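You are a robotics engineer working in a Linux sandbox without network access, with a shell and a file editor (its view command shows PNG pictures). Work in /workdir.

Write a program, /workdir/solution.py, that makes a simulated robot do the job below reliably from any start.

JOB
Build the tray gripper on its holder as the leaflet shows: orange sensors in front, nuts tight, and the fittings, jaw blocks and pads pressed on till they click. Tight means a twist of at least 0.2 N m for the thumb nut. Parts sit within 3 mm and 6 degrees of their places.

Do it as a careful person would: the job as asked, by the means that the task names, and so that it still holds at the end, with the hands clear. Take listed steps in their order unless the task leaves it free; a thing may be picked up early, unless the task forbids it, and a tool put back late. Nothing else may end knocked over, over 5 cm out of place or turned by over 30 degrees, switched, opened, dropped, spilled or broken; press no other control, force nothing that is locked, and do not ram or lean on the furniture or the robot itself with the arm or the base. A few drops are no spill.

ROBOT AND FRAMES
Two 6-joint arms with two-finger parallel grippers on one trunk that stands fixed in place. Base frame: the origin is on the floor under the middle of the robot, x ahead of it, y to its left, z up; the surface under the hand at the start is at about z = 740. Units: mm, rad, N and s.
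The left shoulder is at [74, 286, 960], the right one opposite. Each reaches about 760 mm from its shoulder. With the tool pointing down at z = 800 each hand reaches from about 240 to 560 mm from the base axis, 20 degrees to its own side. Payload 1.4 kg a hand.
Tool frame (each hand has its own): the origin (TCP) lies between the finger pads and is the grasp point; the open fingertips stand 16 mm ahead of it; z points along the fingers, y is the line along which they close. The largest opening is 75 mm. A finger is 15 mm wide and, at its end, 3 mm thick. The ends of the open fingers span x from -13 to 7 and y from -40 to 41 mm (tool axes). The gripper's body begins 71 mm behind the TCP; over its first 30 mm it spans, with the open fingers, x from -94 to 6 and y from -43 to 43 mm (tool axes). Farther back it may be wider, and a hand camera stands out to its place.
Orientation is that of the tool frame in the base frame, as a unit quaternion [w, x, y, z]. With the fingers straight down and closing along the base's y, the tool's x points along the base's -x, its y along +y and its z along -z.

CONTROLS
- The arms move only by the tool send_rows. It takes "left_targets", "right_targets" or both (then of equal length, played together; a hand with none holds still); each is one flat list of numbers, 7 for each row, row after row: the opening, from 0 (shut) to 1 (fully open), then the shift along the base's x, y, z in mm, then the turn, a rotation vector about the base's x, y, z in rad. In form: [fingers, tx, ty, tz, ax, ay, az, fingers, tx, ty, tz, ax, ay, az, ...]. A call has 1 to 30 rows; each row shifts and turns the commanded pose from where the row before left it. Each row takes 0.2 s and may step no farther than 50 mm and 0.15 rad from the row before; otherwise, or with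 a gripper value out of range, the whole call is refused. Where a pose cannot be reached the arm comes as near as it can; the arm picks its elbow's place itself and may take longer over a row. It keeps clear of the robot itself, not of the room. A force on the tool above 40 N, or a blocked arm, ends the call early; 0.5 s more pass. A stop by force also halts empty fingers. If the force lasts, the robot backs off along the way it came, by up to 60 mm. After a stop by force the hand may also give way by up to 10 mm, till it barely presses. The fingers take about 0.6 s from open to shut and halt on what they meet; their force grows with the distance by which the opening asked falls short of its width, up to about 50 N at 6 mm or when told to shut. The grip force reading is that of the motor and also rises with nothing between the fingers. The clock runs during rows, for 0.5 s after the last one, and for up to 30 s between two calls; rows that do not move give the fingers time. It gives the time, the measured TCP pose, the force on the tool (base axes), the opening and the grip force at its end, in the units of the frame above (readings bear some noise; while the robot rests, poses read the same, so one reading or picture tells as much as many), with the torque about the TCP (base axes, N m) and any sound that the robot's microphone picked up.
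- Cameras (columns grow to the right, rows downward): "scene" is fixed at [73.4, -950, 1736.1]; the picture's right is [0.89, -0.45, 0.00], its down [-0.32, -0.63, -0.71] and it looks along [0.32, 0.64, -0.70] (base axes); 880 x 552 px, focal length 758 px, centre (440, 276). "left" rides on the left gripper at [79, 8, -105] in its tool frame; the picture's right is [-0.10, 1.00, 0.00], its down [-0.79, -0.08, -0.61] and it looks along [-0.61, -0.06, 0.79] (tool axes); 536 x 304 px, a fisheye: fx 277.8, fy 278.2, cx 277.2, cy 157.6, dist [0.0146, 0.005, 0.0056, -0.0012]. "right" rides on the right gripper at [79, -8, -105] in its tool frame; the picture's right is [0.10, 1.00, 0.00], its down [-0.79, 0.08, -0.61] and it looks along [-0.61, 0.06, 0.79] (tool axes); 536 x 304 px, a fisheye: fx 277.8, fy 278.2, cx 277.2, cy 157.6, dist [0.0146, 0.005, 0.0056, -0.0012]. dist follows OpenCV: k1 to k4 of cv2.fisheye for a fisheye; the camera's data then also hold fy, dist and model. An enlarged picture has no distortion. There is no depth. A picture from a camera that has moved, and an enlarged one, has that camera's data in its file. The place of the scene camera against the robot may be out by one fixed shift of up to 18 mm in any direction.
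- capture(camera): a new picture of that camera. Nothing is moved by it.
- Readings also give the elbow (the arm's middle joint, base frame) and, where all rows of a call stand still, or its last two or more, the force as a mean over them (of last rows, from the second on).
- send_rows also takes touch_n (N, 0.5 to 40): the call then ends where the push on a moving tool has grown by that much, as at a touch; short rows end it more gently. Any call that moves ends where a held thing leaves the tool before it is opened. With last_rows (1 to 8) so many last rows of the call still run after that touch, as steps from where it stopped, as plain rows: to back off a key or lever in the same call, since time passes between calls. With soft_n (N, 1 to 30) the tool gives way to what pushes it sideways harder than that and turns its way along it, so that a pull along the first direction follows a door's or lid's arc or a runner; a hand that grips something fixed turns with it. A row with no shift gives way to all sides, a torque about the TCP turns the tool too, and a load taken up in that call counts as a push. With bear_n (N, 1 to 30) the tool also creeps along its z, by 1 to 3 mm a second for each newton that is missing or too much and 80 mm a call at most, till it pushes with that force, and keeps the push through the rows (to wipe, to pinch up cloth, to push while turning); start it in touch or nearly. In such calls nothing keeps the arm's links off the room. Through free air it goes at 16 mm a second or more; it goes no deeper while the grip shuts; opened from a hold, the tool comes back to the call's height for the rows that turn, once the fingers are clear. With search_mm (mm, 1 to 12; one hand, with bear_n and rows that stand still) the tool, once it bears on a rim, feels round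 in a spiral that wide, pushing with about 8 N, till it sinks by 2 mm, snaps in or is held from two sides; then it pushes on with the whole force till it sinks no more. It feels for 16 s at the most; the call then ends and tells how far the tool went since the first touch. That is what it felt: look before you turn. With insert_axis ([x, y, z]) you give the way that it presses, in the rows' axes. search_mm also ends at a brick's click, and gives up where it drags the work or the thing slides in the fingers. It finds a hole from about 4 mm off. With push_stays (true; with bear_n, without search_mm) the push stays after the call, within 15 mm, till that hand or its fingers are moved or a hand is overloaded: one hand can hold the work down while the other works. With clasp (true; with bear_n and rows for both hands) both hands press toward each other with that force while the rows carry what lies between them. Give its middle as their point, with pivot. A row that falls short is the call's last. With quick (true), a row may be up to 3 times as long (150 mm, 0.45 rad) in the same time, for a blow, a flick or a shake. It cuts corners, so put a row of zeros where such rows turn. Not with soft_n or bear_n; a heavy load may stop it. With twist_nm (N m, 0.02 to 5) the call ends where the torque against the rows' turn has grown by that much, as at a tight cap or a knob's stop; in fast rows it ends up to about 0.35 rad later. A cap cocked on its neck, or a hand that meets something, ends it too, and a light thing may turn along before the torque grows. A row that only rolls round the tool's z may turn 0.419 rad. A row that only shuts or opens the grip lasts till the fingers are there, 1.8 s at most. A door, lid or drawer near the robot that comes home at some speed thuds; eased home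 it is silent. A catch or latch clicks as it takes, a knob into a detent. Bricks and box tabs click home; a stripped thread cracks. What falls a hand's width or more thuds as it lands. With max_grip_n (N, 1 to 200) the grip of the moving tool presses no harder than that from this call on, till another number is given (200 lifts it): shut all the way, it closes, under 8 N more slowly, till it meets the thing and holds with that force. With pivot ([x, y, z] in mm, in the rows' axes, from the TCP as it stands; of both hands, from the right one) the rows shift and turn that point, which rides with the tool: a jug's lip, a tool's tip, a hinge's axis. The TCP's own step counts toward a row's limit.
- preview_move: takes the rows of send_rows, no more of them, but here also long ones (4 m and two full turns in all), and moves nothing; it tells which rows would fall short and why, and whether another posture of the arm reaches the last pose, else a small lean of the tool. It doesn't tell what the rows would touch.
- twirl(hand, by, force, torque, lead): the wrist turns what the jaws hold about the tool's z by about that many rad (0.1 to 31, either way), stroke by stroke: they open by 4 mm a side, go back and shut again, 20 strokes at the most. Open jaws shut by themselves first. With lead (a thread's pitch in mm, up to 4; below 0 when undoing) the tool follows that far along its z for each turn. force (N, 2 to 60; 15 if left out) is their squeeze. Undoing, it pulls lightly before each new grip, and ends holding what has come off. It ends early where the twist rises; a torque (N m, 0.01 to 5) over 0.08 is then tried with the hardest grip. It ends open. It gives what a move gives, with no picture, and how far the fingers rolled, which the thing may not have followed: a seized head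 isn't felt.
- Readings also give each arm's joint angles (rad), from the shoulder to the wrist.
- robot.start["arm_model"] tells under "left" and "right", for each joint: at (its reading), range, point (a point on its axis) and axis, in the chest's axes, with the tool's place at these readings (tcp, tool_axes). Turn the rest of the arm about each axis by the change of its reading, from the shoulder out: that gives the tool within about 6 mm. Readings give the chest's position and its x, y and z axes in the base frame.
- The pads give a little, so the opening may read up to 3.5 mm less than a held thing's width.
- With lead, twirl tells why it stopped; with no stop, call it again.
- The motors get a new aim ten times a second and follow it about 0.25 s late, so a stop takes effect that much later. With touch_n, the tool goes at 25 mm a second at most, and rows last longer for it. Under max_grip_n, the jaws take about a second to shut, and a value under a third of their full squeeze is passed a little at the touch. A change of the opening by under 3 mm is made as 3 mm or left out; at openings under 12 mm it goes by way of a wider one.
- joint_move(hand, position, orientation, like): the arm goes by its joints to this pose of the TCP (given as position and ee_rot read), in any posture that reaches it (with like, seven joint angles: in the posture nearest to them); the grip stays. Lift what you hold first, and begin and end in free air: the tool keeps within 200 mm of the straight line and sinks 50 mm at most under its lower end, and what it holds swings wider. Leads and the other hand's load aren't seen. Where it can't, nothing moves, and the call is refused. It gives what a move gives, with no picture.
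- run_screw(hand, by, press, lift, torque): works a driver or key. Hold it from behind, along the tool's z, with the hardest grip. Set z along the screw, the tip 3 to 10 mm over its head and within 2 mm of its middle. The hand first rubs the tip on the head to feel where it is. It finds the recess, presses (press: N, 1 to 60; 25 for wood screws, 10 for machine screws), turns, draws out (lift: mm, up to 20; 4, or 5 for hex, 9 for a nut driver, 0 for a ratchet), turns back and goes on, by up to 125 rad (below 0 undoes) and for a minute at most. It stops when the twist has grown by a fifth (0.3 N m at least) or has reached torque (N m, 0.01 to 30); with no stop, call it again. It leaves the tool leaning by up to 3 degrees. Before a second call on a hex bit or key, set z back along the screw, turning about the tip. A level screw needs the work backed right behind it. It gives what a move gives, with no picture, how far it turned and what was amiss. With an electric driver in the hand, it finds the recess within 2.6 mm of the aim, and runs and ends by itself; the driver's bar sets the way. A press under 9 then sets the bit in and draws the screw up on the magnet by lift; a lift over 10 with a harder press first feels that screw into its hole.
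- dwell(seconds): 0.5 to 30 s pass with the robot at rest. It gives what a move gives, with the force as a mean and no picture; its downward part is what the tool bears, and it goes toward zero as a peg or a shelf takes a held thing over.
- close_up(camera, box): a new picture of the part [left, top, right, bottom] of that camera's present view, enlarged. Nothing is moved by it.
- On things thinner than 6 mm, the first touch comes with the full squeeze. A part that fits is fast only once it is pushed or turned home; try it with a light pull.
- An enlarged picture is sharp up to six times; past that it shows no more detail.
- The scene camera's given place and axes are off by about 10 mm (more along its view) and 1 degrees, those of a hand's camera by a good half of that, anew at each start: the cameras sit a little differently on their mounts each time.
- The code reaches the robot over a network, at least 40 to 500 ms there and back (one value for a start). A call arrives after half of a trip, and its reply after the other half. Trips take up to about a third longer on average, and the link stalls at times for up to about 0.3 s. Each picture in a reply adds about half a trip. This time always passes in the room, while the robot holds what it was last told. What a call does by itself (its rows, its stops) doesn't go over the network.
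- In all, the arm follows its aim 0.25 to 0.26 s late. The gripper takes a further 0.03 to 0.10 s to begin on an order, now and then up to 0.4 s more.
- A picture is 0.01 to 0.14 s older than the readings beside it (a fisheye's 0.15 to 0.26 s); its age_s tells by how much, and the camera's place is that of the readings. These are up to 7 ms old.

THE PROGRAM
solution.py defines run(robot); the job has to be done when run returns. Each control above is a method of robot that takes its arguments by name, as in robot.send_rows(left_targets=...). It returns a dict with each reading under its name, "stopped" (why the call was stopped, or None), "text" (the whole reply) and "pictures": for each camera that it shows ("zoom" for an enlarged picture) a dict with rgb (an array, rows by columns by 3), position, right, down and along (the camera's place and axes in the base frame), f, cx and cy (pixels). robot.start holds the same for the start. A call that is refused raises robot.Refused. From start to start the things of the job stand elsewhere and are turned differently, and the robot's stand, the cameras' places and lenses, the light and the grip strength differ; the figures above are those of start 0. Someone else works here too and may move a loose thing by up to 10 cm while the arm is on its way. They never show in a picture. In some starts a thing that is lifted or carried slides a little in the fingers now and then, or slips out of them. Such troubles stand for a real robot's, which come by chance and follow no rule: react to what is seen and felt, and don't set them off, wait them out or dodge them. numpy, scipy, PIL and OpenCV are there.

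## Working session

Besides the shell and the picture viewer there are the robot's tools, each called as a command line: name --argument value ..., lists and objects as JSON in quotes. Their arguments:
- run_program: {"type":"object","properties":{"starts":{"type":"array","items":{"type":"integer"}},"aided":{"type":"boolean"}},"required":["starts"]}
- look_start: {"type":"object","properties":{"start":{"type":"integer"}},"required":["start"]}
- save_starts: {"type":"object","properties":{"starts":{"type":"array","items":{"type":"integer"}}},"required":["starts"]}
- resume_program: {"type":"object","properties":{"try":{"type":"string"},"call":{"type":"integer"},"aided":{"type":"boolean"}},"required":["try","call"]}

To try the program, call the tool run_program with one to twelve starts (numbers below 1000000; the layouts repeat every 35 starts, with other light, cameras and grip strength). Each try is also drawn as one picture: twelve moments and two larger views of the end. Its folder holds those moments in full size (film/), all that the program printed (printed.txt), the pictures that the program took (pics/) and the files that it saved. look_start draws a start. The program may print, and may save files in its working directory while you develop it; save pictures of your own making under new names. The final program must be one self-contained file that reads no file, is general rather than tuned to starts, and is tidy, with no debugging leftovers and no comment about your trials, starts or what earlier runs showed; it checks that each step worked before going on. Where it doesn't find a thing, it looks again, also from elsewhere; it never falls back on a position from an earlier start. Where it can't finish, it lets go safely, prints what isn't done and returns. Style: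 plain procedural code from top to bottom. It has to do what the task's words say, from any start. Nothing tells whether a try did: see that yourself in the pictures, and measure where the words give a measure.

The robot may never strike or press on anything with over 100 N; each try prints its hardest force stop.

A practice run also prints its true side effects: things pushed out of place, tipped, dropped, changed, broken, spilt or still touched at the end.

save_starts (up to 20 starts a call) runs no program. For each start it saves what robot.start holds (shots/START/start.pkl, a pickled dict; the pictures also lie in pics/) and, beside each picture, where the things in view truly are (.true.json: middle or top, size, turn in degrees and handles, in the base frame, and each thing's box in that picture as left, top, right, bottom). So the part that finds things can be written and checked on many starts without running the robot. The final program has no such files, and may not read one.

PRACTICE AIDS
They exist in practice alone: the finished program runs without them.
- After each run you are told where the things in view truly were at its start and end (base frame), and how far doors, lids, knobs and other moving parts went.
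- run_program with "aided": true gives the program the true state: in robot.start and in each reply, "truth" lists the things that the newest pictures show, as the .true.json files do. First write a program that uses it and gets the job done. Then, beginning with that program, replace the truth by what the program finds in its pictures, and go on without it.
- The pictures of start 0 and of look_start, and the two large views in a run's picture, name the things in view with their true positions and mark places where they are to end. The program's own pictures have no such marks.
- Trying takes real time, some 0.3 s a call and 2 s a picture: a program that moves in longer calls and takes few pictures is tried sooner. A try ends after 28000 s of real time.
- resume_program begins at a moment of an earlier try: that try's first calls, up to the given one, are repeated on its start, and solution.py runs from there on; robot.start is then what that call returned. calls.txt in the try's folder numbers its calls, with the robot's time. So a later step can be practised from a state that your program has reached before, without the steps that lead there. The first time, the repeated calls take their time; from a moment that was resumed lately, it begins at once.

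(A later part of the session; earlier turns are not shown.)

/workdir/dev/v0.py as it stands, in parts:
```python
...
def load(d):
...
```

View /workdir/tmp/b.png

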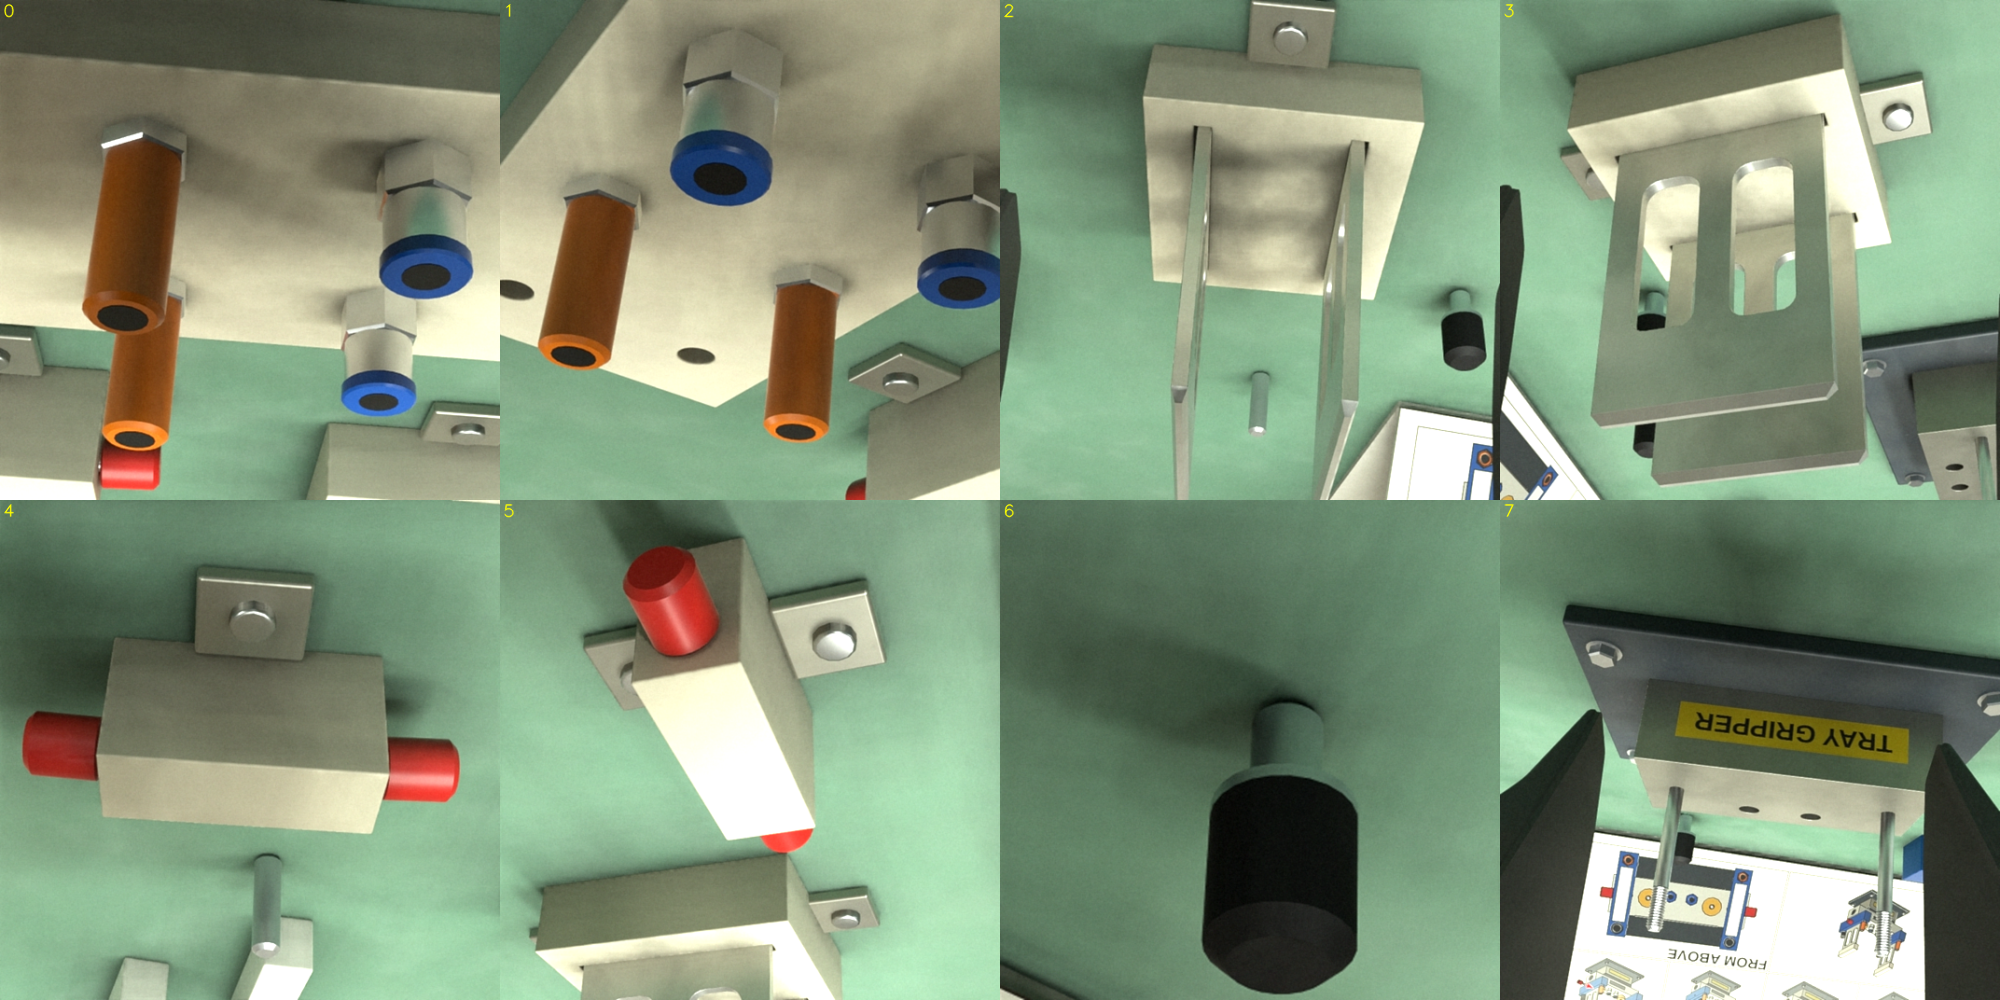

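```bash
mkdir -p /workdir/src && cd /workdir && cat > src/10_frames.py <<'E'
"""Builds the tray gripper on its holder, in the order of the leaflet.

The hand cameras find every thing by fitting its shape to the edges and colours of a picture.
One Kalman filter holds the places of all things and the errors of both arms and cameras.
A planner picks the arm and the grip for each part, and sets the part down to take it anew
where no single grip serves. Units are mm, rad, N and s; frames are 4 x 4 matrices.
"""
import cv2
import numpy as np
from scipy.spatial import ConvexHull
from scipy.spatial.transform import Rotation

TABLE = 740.0
HANDS = ("left", "right")
X, Y, Z = np.eye(3)
DEG = np.pi / 180

world = {}  # all that is known at present; filled by begin()


# ---------------------------------------------------------------------------------- frames

def length(v):
    return np.sqrt(np.sum(np.square(v), axis=-1))


def unit(v):
    return v / (length(v)[..., None] + 1e-12)


def turn(v):
    """The rotation matrices of rotation vectors."""
    v = np.asarray(v, float)
    return cv2.Rodrigues(v)[0] if v.ndim == 1 else Rotation.from_rotvec(v).as_matrix()


def turn_vector(R):
    return Rotation.from_matrix(R).as_rotvec()


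def frame(R=np.eye(3), p=(0, 0, 0)):
    R, p = np.asarray(R, float), np.asarray(p, float)
    T = np.zeros(np.broadcast_shapes(R.shape[:-2], p.shape[:-1]) + (4, 4))
    T[..., :3, :3], T[..., :3, 3], T[..., 3, 3] = R, p, 1
    return T


def shift(p):
    return frame(p=p)


def about(axis, angle):
    return frame(turn(np.multiply.outer(angle, axis)))


def inverse(T):
    R = np.swapaxes(T[..., :3, :3], -1, -2)
    return frame(R, -(R @ T[..., :3, 3:])[..., 0])


def apply(T, points):
    points = np.asarray(points, float)
    origin = T[..., :3, 3] if points.ndim == 1 else T[..., None, :3, 3]
    return points @ np.swapaxes(T[..., :3, :3], -1, -2) + origin


def twist(x):
    """The frame of a small shift and turn, given as six numbers."""
    return frame(turn(x[..., 3:]), x[..., :3])


def untwist(T):
    return np.concatenate([T[..., :3, 3], turn_vector(T[..., :3, :3])], axis=-1)


def adjoint(T):
    """Carries twists from the frame T to the frame that T is given in."""
    R, A = T[:3, :3], np.zeros((6, 6))
    A[:3, :3], A[3:, 3:], A[:3, 3:] = R, R, np.cross(T[:3, 3], R.T).T
    return A


def spread(point, along, around):
    """The covariance of a frame that may shift, and turn (in degrees) about one of its points."""
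    A = adjoint(shift(point))
    sigma = np.r_[np.broadcast_to(along, 3), np.broadcast_to(around, 3) * DEG]
    return A @ np.diag(sigma ** 2) @ A.T


def square_frame(R, p):
    u, _, vt = np.linalg.svd(R)
    return frame(u @ vt, p)


E
cat > src/20_shapes.py <<'E'
# ---------------------------------------------------------------------------------- shapes
# A piece of a shape has convex solids (corner points), edges (point, direction and the normals
# of the two faces), rods (foot, top and radius; their outline depends on the view) and patches
# (point, normal and colour). Bare metal mirrors the table, so it has a colour only on top.

GREEN, GREY, DARK, LIGHT, BLUE, YELLOW, ORANGE, RED, METAL, PLAIN = range(10)


def solid(corners):
    return {"solids": [np.array(corners, float)]}


def edge(a, b, normal, other=None):
    a, b = np.array(a, float), np.array(b, float)
    count = int(max(2, min(length(b - a) / 1.5, 10), length(b - a) / 7))
    faces = [*unit(b - a), *normal, *(normal if other is None else other)]
    return {"edges": [[*(a + (b - a) * (i + .5) / count), *faces] for i in range(count)]}


def ring(centre, radius, normal=Z, colour=None, rim=False):
    """A circle on a face: a hole, a disc, or with rim the end of a rod."""
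    u = unit(np.cross(normal, Y if abs(normal[0]) > .9 else X))
    angles = (np.arange(20 if radius > 6 else 14) + .5) * 2 * np.pi / (20 if radius > 6 else 14)
    outs = np.outer(np.cos(angles), u) + np.outer(np.sin(angles), np.cross(normal, u))
    edges = [[*(centre + radius * o), *np.cross(normal, o), *normal, *(o if rim else normal)] for o in outs]
    patches = [[*(centre + .45 * radius * o), *normal, colour] for o in outs[::4] if colour is not None]
    return {"edges": edges, "patches": patches, "discs": [[*centre, radius + 1]] if not rim else []}


def box(low, high, colour=PLAIN, edges=True):
    ends, piece = np.array([low, high], float), {"edges": [], "patches": []}
    size = ends[1] - ends[0]
    gap = max(3, np.sqrt(size @ np.roll(size, 1) / 70))
    for a in range(3):
        b, c = (a + 1) % 3, (a + 2) % 3
        grid = [ends[0, k] + size[k] * (np.arange(n) + .5) / n for k in (b, c) for n in [max(1, round(size[k] / gap))]]
        for i in (0, 1):
            normal = np.eye(3)[a] * (2 * i - 1)
            piece["patches"] += [[*np.roll([ends[i, a], u, v], a), *normal, colour] for u in grid[0] for v in grid[1]]
            for j in (0, 1) if edges else ():
                p, q = (np.roll([ends[i, a], ends[j, b], ends[k, c]], a) for k in (0, 1))
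                piece["edges"] += edge(p, q, normal, np.eye(3)[b] * (2 * j - 1))["edges"]
    return {**piece, **solid([[x, y, z] for x in ends[:, 0] for y in ends[:, 1] for z in ends[:, 2]])}


def rod(foot, radius, height, colour, rims=(0, 1), sides=16):
    """An upright cylinder; with six sides a hexagon, which shows no outline."""
    foot = np.array(foot, float)
    outs = about(Z, np.arange(sides) * 2 * np.pi / sides)[:, :3, 0]
    levels = max(1, round(height / 4))
    piece = solid([foot + radius * o + h * Z for o in outs for h in (0, height)])
    piece["patches"] = [[*(foot + radius * o + (i + .5) / levels * height * Z), *o, colour]
                        for o in outs[::2 if sides > 12 else 1] for i in range(levels)]
    piece["edges"] = [e for i in rims for e in ring(foot + i * height * Z, radius, (2 * i - 1) * Z, rim=True)["edges"]]
    piece["rods"] = [[*foot, *(foot + height * Z), radius]] if sides > 6 and height > 2 else []
    return piece


def face(centre, inner, outer, normal, colour):
    """Colour patches on a flat ring."""
    outs = about(Z, np.arange(8) * np.pi / 4)[:, :3, 0]
    return {"patches": [[*(centre + (inner + (outer - inner) * k) * o), *normal, colour] for o in outs for k in (.3, .7)]}


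def moved(piece, T):
    R, out = T[:3, :3], {"solids": [apply(T, corners) for corners in piece.get("solids", [])]}
    for key, places, directions in (("edges", [0], [3, 6, 9]), ("patches", [0], [3]), ("rods", [0, 3], []), ("discs", [0], [])):
        rows = np.array(piece.get(key, []), float)
        for i in places + directions if len(rows) else []:
            rows[:, i:i + 3] = rows[:, i:i + 3] @ R.T + (T[:3, 3] if i in places else 0)
        out[key] = list(rows)
    return out


def planes_of(corners):
    planes = ConvexHull(corners).equations
    return planes[np.unique(planes.round(3) + 0., axis=0, return_index=True)[1]]


def shape(*pieces):
    """Joins pieces to one shape, ready for use."""
    out = {"solids": [s for piece in pieces for s in piece.get("solids", [])]}
    for key, width in (("edges", 12), ("patches", 7), ("rods", 7), ("discs", 4)):
        out[key] = np.array([row for piece in pieces for row in piece.get(key, [])], float).reshape(-1, width)
    out["planes"] = [planes_of(corners) for corners in out["solids"]]
    points, keep = out["patches"][:, :3], np.ones(len(out["patches"]), bool)
    for disc in out["discs"]:
        keep &= np.abs(length(points - disc[:3]) - .45 * (disc[3] - 1)) < 1e-6 if False else (
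            (length(points - disc[:3]) > disc[3]) | (np.abs(length(points - disc[:3]) - .45 * (disc[3] - 1)) < 1e-6))
    for planes in out["planes"]:
        keep &= depth_outside(planes, points + .5 * out["patches"][:, 3:6]) > 0
    out["patches"] = out["patches"][keep]
    out["corners"] = np.vstack(out["solids"])
    out["low"], out["high"] = out["corners"].min(0), out["corners"].max(0)
    out["middle"], out["radius"] = (out["low"] + out["high"]) / 2, length(out["high"] - out["low"]) / 2
    return out


def depth_outside(planes, points):
    return (points @ planes[:, :3].T + planes[:, 3]).max(-1)


def both(make):
    return [piece for side in (-1, 1) for piece in make(side)]


def tabs(axis, reach):
    """The two low tabs by which a fixture is screwed to the table."""
    ends = np.array([[reach, -13, 0], [reach + 23, 13, 6]])[:, [axis, 1 - axis, 2]]
    return [moved(box(*ends, edges=False), about(Z, angle)) for angle in (0, np.pi)]


def plate_shape():
    outline = [(-30, 0), (30, 0), (32, 2), (32, 108), (30, 110), (-30, 110), (-32, 108), (-32, 2)]
    pieces = [solid([(x, y, z) for x, z in outline for y in (-2, 2)]),
              {"patches": box((-30, -2, 0), (30, 2, 110), METAL)["patches"]}]
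    for side in (-1, 1):
        y, normal = 2 * side, side * Y
        for (a, b), (c, d), other in zip(outline[::2], outline[1::2], (-Z, X, Z, -X)):
            pieces.append(edge((a, y, b), (c, y, d), normal, other))
        for s in (-1, 1):
            pieces += [edge((s * x, y, 38), (s * x, y, 79), normal) for x in (4.95, 23.2)]
            pieces += [edge((s * 10.5, y, z), (s * 17.5, y, z), normal) for z in (32.1, 84.3)]
    return shape(*pieces)


def nut_shape():
    corners = about(Z, (np.arange(12) + .5) * np.pi / 6)[:, :3, 0] * 13
    pieces = [solid([c + z * Z for c in corners for z in (4, 15)]), rod((0, 0, 0), 8, 4, YELLOW, ()),
              ring(15 * Z, 3.4, Z, DARK), ring(0 * Z, 3.4, -Z, DARK), ring(0 * Z, 8, -Z),
              face(15 * Z, 4, 12.5, Z, YELLOW), face(4 * Z, 8, 12.5, -Z, YELLOW),
              {"rods": [[0, 0, 4, 0, 0, 15, 12.85]]}]
    for a, b in zip(corners, np.roll(corners, 1, axis=0)):
        out = unit(a + b)
        for z, normal in ((4, -Z), (15, Z)):
            pieces.append({"edges": edge(a + z * Z, b + z * Z, normal, out)["edges"][::3]})
        pieces.append({"patches": [[*((a + b) / 2 + 9.5 * Z), *out, YELLOW]]})
    return shape(*pieces)


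SHAPES = {
    "holder": shape(
        box((-54.6, -79.6, .6), (54.6, 79.6, 7.7), GREY), box((-27, -55, 7.7), (27, 55, 40), METAL),
        {"patches": [[-27, y, z, -1, 0, 0, YELLOW] for y in range(-36, 37, 6) for z in (18, 30)]},
        *both(lambda s: [rod((0, 42 * s, 40), 2.85, 57, PLAIN, (0,)), ring(np.r_[0, 42 * s, 98], 2.1),
                         ring(np.r_[15, 13 * s, 40], 4.1, Z, DARK)])),
    "rack": shape(box((-44, -96, 0), (44, 96, 18), LIGHT), *tabs(1, 96),
                  *both(lambda s: [ring(np.r_[24 * s, y, 18], 4.4) for y in (-72, -24, 24, 72)])),
    "stand": shape(box((-43, -41, 0), (43, 41, 24), LIGHT), *tabs(0, 43)),
    "block": shape(box((-11.3, -32, 0), (11.3, 32, 36), LIGHT), *tabs(0, 11.3)),
    "leaflet": shape(
        solid([(x, y, z) for y in (-208, 208) for x, z in ((-2, 0), (148, 260), (260, 0))]),
        edge((0, -205, 1), (0, 205, 1), (-.87, 0, .5)),
        *both(lambda s: [edge((0, 205 * s, 1), (74, 205 * s, 129), (-.87, 0, .5))]),
        {"patches": [[.577 * z - 3, y, z, -.87, 0, .5, LIGHT] for y in range(-195, 196, 26) for z in (8, 30, 60, 100)]}),
    "dowel": shape(rod((0, 0, 1.35), 4, 27.9, METAL), rod((0, 0, 0), 2.7, 30.6, PLAIN, (), 6),
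                   ring(30.6 * Z, 2.7, Z, METAL), ring(0 * Z, 2.7, -Z, METAL)),
    "adapter": shape(box((-26, -55, 0), (26, 55, 10), DARK),
                     *both(lambda s: [ring(np.r_[x, y * s, z], r, normal) for x, y, r in ((0, 42, 3.44), (15, 13, 4.3))
                                      for z, normal in ((10, Z), (0, -Z))])),
    "head": shape(box((-26, -90, 0), (26, 90, 32), METAL),
                  *both(lambda s: [ring(np.r_[0, 42 * s, 32], 3.35, Z, DARK), ring(np.r_[-6, 14 * s, 32], 4.12),
                                   ring(np.r_[0, 42 * s, 0], 3.35, -Z, DARK), ring(np.r_[15, 13 * s, 0], 4.3, -Z)]),
                  *both(lambda s: both(lambda t: [rod((15 * t, 75 * s, 32), 2.9, 8, PLAIN, (0,), 8),
                                                  ring(np.r_[15 * t, 75 * s, 41], 1.85)]))),
    "nut": nut_shape(),
    "fitting": shape(rod((0, 0, 0), 4, 12, METAL, (0,)), rod((0, 0, 12), 8.5, 9, PLAIN, (), 6),
                     rod((0, 0, 21), 6.9, 10.2, METAL, ()), rod((0, 0, 31.2), 7.45, 2.6, BLUE),
                     ring(34.3 * Z, 3.9, Z, DARK), face(34.3 * Z, 4.2, 7, Z, BLUE)),
    "jaw": shape(box((-58, -12, 0), (58, 12, 32), BLUE),
                 *both(lambda s: [ring(np.r_[47 * s, 0, 32], 4.35), ring(np.r_[0, 12 * s, 22], 2.75, s * Y),
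                                  ring(np.r_[15 * s, 0, 0], 3.2, -Z),
                                  edge((-32.6, 2.53 * s, 32), (32.6, 2.53 * s, 32), Z),
                                  edge((32.6 * s, -2.5, 32), (32.6 * s, 2.5, 32), Z)])),
    "buffer": shape(rod((0, 0, 0), 4, 14, METAL, (0,)), rod((0, 0, 14), 8, 1.4, PLAIN, ()),
                    rod((0, 0, 15.4), 8, 14.7, DARK), rod((0, 0, 30.1), 5.8, 2.9, DARK, (1,), 6),
                    face(33 * Z, 0, 5.8, Z, DARK)),
    "sensor": shape(rod((0, 0, 0), 4, 13, METAL, (0,)), rod((0, 0, 13), 8.1, 4, PLAIN, (), 6),
                    rod((0, 0, 17), 6.2, 29.2, ORANGE), ring(47.4 * Z, 3.8, Z, DARK)),
    "plate": plate_shape(),
    "pin": shape(rod((0, 0, 0), 2.5, 27, METAL, (0,)), rod((0, 0, 27), 7, 12.8, RED), ring(41 * Z, 5.7, Z, RED),
                 face(27 * Z, 3, 7, -Z, RED)),
    "pad": shape(box((-37, -8, 0), (37, 8, 18.8), LIGHT)),
}
SHELF = shape(box((-120, -430, 700), (178, 430, 865)))


def finger_corners(side, gap):
    """A finger's outline: per level, its back edge and its thickness."""
    levels = ((16, -6, 2.4), (13, -10, 2.8), (-15, -32, 8.6), (-36, -57, 17), (-48, -97, 21.5), (-64, -97, 23.5))
    return np.array([[[x, side * (gap / 2 + y), z] for x in (back, 6) for y in (0, thick)] for z, back, thick in levels])


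def hand_shape(gap):
    """The gripper in the tool frame, with the finger edges that its own camera sees."""
    pieces = [box((-98, -46, -88), (7, 46, -63), edges=False), rod((-44, 0, -200), 32, 112, PLAIN, ())]
    for side in (-1, 1):
        corners = finger_corners(side, gap)
        pieces += [solid(corners[i:j].reshape(-1, 3)) for i, j in ((0, 3), (2, 4), (3, 6))]
        lines = [((6, 2.74, 13), (6, 6.3, -8)), ((6, 8.6, -16), (6, 20.5, -45))]
        lines += [((-3, 0, 16), (3, 0, 16)), ((-10, 0, 13), (-31, 0, -15))] if gap > 40 else []
        pieces += [edge(*((x, side * (gap / 2 + y), z) for x, y, z in line), (.7, 0, -.7)) for line in lines]
    return shape(*pieces)


E
python3 - <<'E'
import re
s=open('/workdir/src/20_shapes.py').read()
s=s.replace('''        keep &= np.abs(length(points - disc[:3]) - .45 * (disc[3] - 1)) < 1e-6 if False else (
            (length(points - disc[:3]) > disc[3]) | (np.abs(length(points - disc[:3]) - .45 * (disc[3] - 1)) < 1e-6))
''','''        distance = length(points - disc[:3])
        keep &= (distance > disc[3] + .5) | np.isclose(distance, .45 * disc[3])
''').replace('"discs": [[*centre, radius + 1]]','"discs": [[*centre, radius]]')
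open('/workdir/src/20_shapes.py','w').write(s)
E
cat > src/30_arm.py <<'E'
# ---------------------------------------------------------------------------------- the arms
# Joint values: swing, upper arm from the vertical, elbow bend, wrist pitch, side tilt, roll.

BASE = {"left": np.array([60., 300., 960.]), "right": np.array([60., -300., 960.])}
UPPER_ARM, FOREARM, WRIST_LINK, FOREARM_KINK = 264., 252.3, 74., .2402
WRIST = np.array([-43.7, 0., -166.3])  # in the tool frame
LOWEST = np.array([-1.9, -.9, .2, -1.47, -1.45, -1.99])
HIGHEST = np.array([1.9, 1.9, 2.65, 1.47, 1.45, 1.99])
PARKED = {"left": np.array([.85, -.2, 1.75, 1.1, 0., 0.]), "right": np.array([-.85, -.2, 1.75, 1.1, 0., 0.])}


def joints_for(hand, T):
    """The joint values of tool frames, and how far they keep from their limits (below 0: out of reach)."""
    w, z = apply(T, WRIST) - BASE[hand], T[..., :3, 2]
    swing = np.arctan2(w[..., 1], w[..., 0])
    out = np.stack([np.cos(swing), np.sin(swing), 0 * swing], axis=-1)
    side = np.cross(Z, out)
    lean = (z * side).sum(-1)
    pitch = np.arctan2((z * out).sum(-1), z[..., 2]) % (2 * np.pi)
    r = (w * out).sum(-1) - 20 - WRIST_LINK * np.sin(pitch)
    h = w[..., 2] - WRIST_LINK * np.cos(pitch)
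    cosine = (r * r + h * h - UPPER_ARM ** 2 - FOREARM ** 2) / (2 * UPPER_ARM * FOREARM)
    bend = np.arccos(np.clip(cosine, -1, 1))
    upper = np.arctan2(r, h) - np.arctan2(FOREARM * np.sin(bend), UPPER_ARM + FOREARM * np.cos(bend))
    level = side - z * lean[..., None]
    roll = np.arctan2(-(level * T[..., :3, 0]).sum(-1) * -1, (level * T[..., :3, 1]).sum(-1))
    q = np.stack([swing, upper, bend, pitch - upper - bend - FOREARM_KINK, np.arcsin(np.clip(lean, -1, 1)), roll], axis=-1)
    return q, np.minimum(q - LOWEST, HIGHEST - q).min(-1)


def skeleton(hand, q):
    """The tool frames of joint values, with a point on each joint's axis and the axes."""
    swing, upper, bend, wrist, lean, roll = (q[..., i, None] for i in range(6))
    out = np.cos(swing) * X + np.sin(swing) * Y
    side = np.cross(Z, out)
    link = [np.sin(a) * out + np.cos(a) * Z for a in (upper, upper + bend, upper + bend + FOREARM_KINK + wrist)]
    shoulder = BASE[hand] + 20 * out
    elbow = shoulder + UPPER_ARM * link[0]
    cuff = elbow + FOREARM * link[1]
    centre = cuff + WRIST_LINK * link[2]
    z = np.cos(lean) * link[2] + np.sin(lean) * side
    level = np.cos(lean) * side - np.sin(lean) * link[2]
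    y = np.cos(roll) * level + np.sin(roll) * np.cross(z, level)
    R = np.stack([np.cross(y, z), y, z], axis=-1)
    points = np.stack([BASE[hand] + 0 * out, shoulder, elbow, cuff, centre, centre], axis=-2)
    axes = np.stack([Z + 0 * out, side, side, side, np.cross(link[2], side), z], axis=-2)
    return frame(R, centre - R @ WRIST), points, axes


def gravity_torques(T, points, axes, load):
    """The torque of the links' weight and of the load (kg) on each joint, in N m."""
    masses = (((points[1] + points[2]) / 2, 1.4, 2), ((points[2] + points[3]) / 2, 1., 3), (points[3], .45, 4),
              (points[4], .4, 5), (apply(T, (-40, 0, -100)), .9, 6), (T[:3, 3], load, 6))
    return sum((np.cross(p - points, -Z) * axes).sum(1) * mass * 9.81e-3 * (np.arange(6) < joints) for p, mass, joints in masses)


E
sed -i 's/roll = np.arctan2(-(level \* T\[..., :3, 0\]).sum(-1) \* -1,/roll = np.arctan2((level * T[..., :3, 0]).sum(-1),/' src/30_arm.py
cat > build.py <<'E'
import glob,sys
s=''.join(open(f).read() for f in sorted(glob.glob('/workdir/src/*.py')))
open('/workdir/dev/sol.py','w').write(s)
if 'final' in sys.argv: open('/workdir/solution.py','w').write(s.rstrip()+'\n')
for a in sys.argv[1:]:
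    if a.endswith('.py'): s+='\n'+open(a).read()
if any(a.endswith('.py') for a in sys.argv[1:]): open('/workdir/solution.py','w').write(s)
print(len(s.splitlines()),'lines')
E
python3 build.py; cd dev; python3 - <<'E'
import time;t=time.time()
from sol import *
print(time.time()-t)
import pickle
for k,s in SHAPES.items(): print(k,len(s['edges']),len(s['patches']),[len(p) for p in s['planes']])
L=pickle.load(open('../runs/006_start3/log.pkl','rb'))
np.set_printoptions(precision=3,suppress=True)
for n,a,e in L[::14]:
    if 'left_position' not in e: continue
    for h in HANDS:
        q=e[h+'_ee_rot'];T=frame(Rotation.from_quat(q,scalar_first=True).as_matrix(),e[h+'_position']);j,m=joints_for(h,T)
        F,p,ax=skeleton(h,j);err=[]
        for i in range(6):
            d=np.eye(6)[i]*1e-4;G=skeleton(h,j+d)[0];w=turn_vector(G[:3,:3]@F[:3,:3].T)/1e-4;err.append(np.abs(w-ax[i]).max()+np.abs((G[:3,3]-F[:3,3])/1e-4-np.cross(ax[i],F[:3,3]-p[i])).max()/100)
        print(h,j,e[h+'_joint angles'],np.abs(F-T).max().round(4),np.round(max(err),3))
print([skeleton(h,PARKED[h])[0][:3] for h in HANDS])
E
```

```text
355 lines
0.29596614837646484
holder 388 528 [6, 6, 18, 18]
rack 308 386 [6, 6, 6]
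stand 132 392 [6, 6, 6]
block 120 372 [6, 6, 6]
leaflet 100 64 [5]
dowel 56 64 [18, 8]
adapter 236 138 [6]
head 404 212 [6, 10, 10, 10, 10]
nut 96 48 [14, 18]
fitting 68 88 [18, 8, 18, 18]
jaw 254 122 [6]
buffer 68 94 [18, 18, 18, 8]
sensor 68 90 [18, 8, 18]
plate 212 144 [10]
pin 68 100 [18, 18]
pad 120 132 [6]
left [-0.507  0.215  1.276  1.41   0.003 -0.507] [0.508, 0.216, 0.0, 1.513, 1.41, 1.573, 0.506] 0.0 0.0
right [ 0.554  0.295  1.172  1.427 -0.001  0.55 ] [0.553, 0.298, 0.0, 1.408, 1.429, 1.573, 0.55] 0.0 0.0
left [0.268 0.079 1.419 1.398 0.005 0.266] [-0.267, 0.08, 0.0, 1.658, 1.398, 1.578, -0.265] 0.0 0.0
right [ 0.812  0.519  1.343  0.79  -0.072  0.277] [0.813, 0.518, 0.0, 1.581, 0.791, 1.644, 0.276] 0.0 0.0
left [0.267 0.079 1.418 1.399 0.005 0.265] [-0.267, 0.08, 0.0, 1.658, 1.398, 1.576, -0.265] 0.0 0.0
right [ 1.05   0.577  1.524  0.466 -0.517  0.954] [1.049, 0.576, 0.0, 1.763, 0.468, 2.089, 0.955] 0.0 0.0
left [0.267 0.079 1.419 1.399 0.005 0.265] [-0.267, 0.082, 0.0, 1.658, 1.398, 1.576, -0.265] 0.0 0.0
right [ 0.606  0.217  2.048  0.678 -0.431  1.659] [0.604, 0.216, 0.0, 2.288, 0.677, 2.002, 1.658] 0.0 0.0
left [0.267 0.079 1.419 1.398 0.005 0.265] [-0.267, 0.082, 0.0, 1.658, 1.398, 1.576, -0.265] 0.0 0.0
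right [ 0.585  0.709  0.97   1.239 -0.342  1.633] [0.585, 0.71, 0.0, 1.21, 1.239, 1.915, 1.634] 0.0 0.0
left [0.267 0.079 1.419 1.398 0.005 0.265] [-0.267, 0.082, 0.0, 1.658, 1.398, 1.576, -0.265] 0.0 0.0
right [ 0.241  0.943  0.598  1.01  -0.004  0.002] [0.241, 0.944, 0.0, 0.838, 1.011, 1.576, 0.002] 0.0 0.0
left [0.266 0.08  1.418 1.4   0.005 0.264] [-0.267, 0.082, 0.0, 1.658, 1.4, 1.574, -0.265] 0.0 0.0
right [-0.268  0.094  1.415  1.391 -0.006 -0.266] [-0.267, 0.094, 0.0, 1.653, 1.393, 1.576, -0.267] 0.0 0.0
left [-0.179  0.97   0.547  1.21  -0.     0.001] [0.18, 0.972, 0.0, 0.782, 1.213, 1.571, -0.002] 0.0 0.0
right [-0.269  0.091  1.416  1.395 -0.004 -0.267] [-0.269, 0.093, 0.0, 1.655, 1.395, 1.574, -0.269] 0.0 0.0
[array([[ -0.639,  -0.751,   0.164, 216.578],
       [ -0.728,   0.66 ,   0.187, 478.238],
       [ -0.249,   0.   ,  -0.969, 980.367]]), array([[  -0.639,    0.751,    0.164,  216.578],
       [   0.728,    0.66 ,   -0.187, -478.238],
       [  -0.249,    0.   ,   -0.969,  980.367]])]
```

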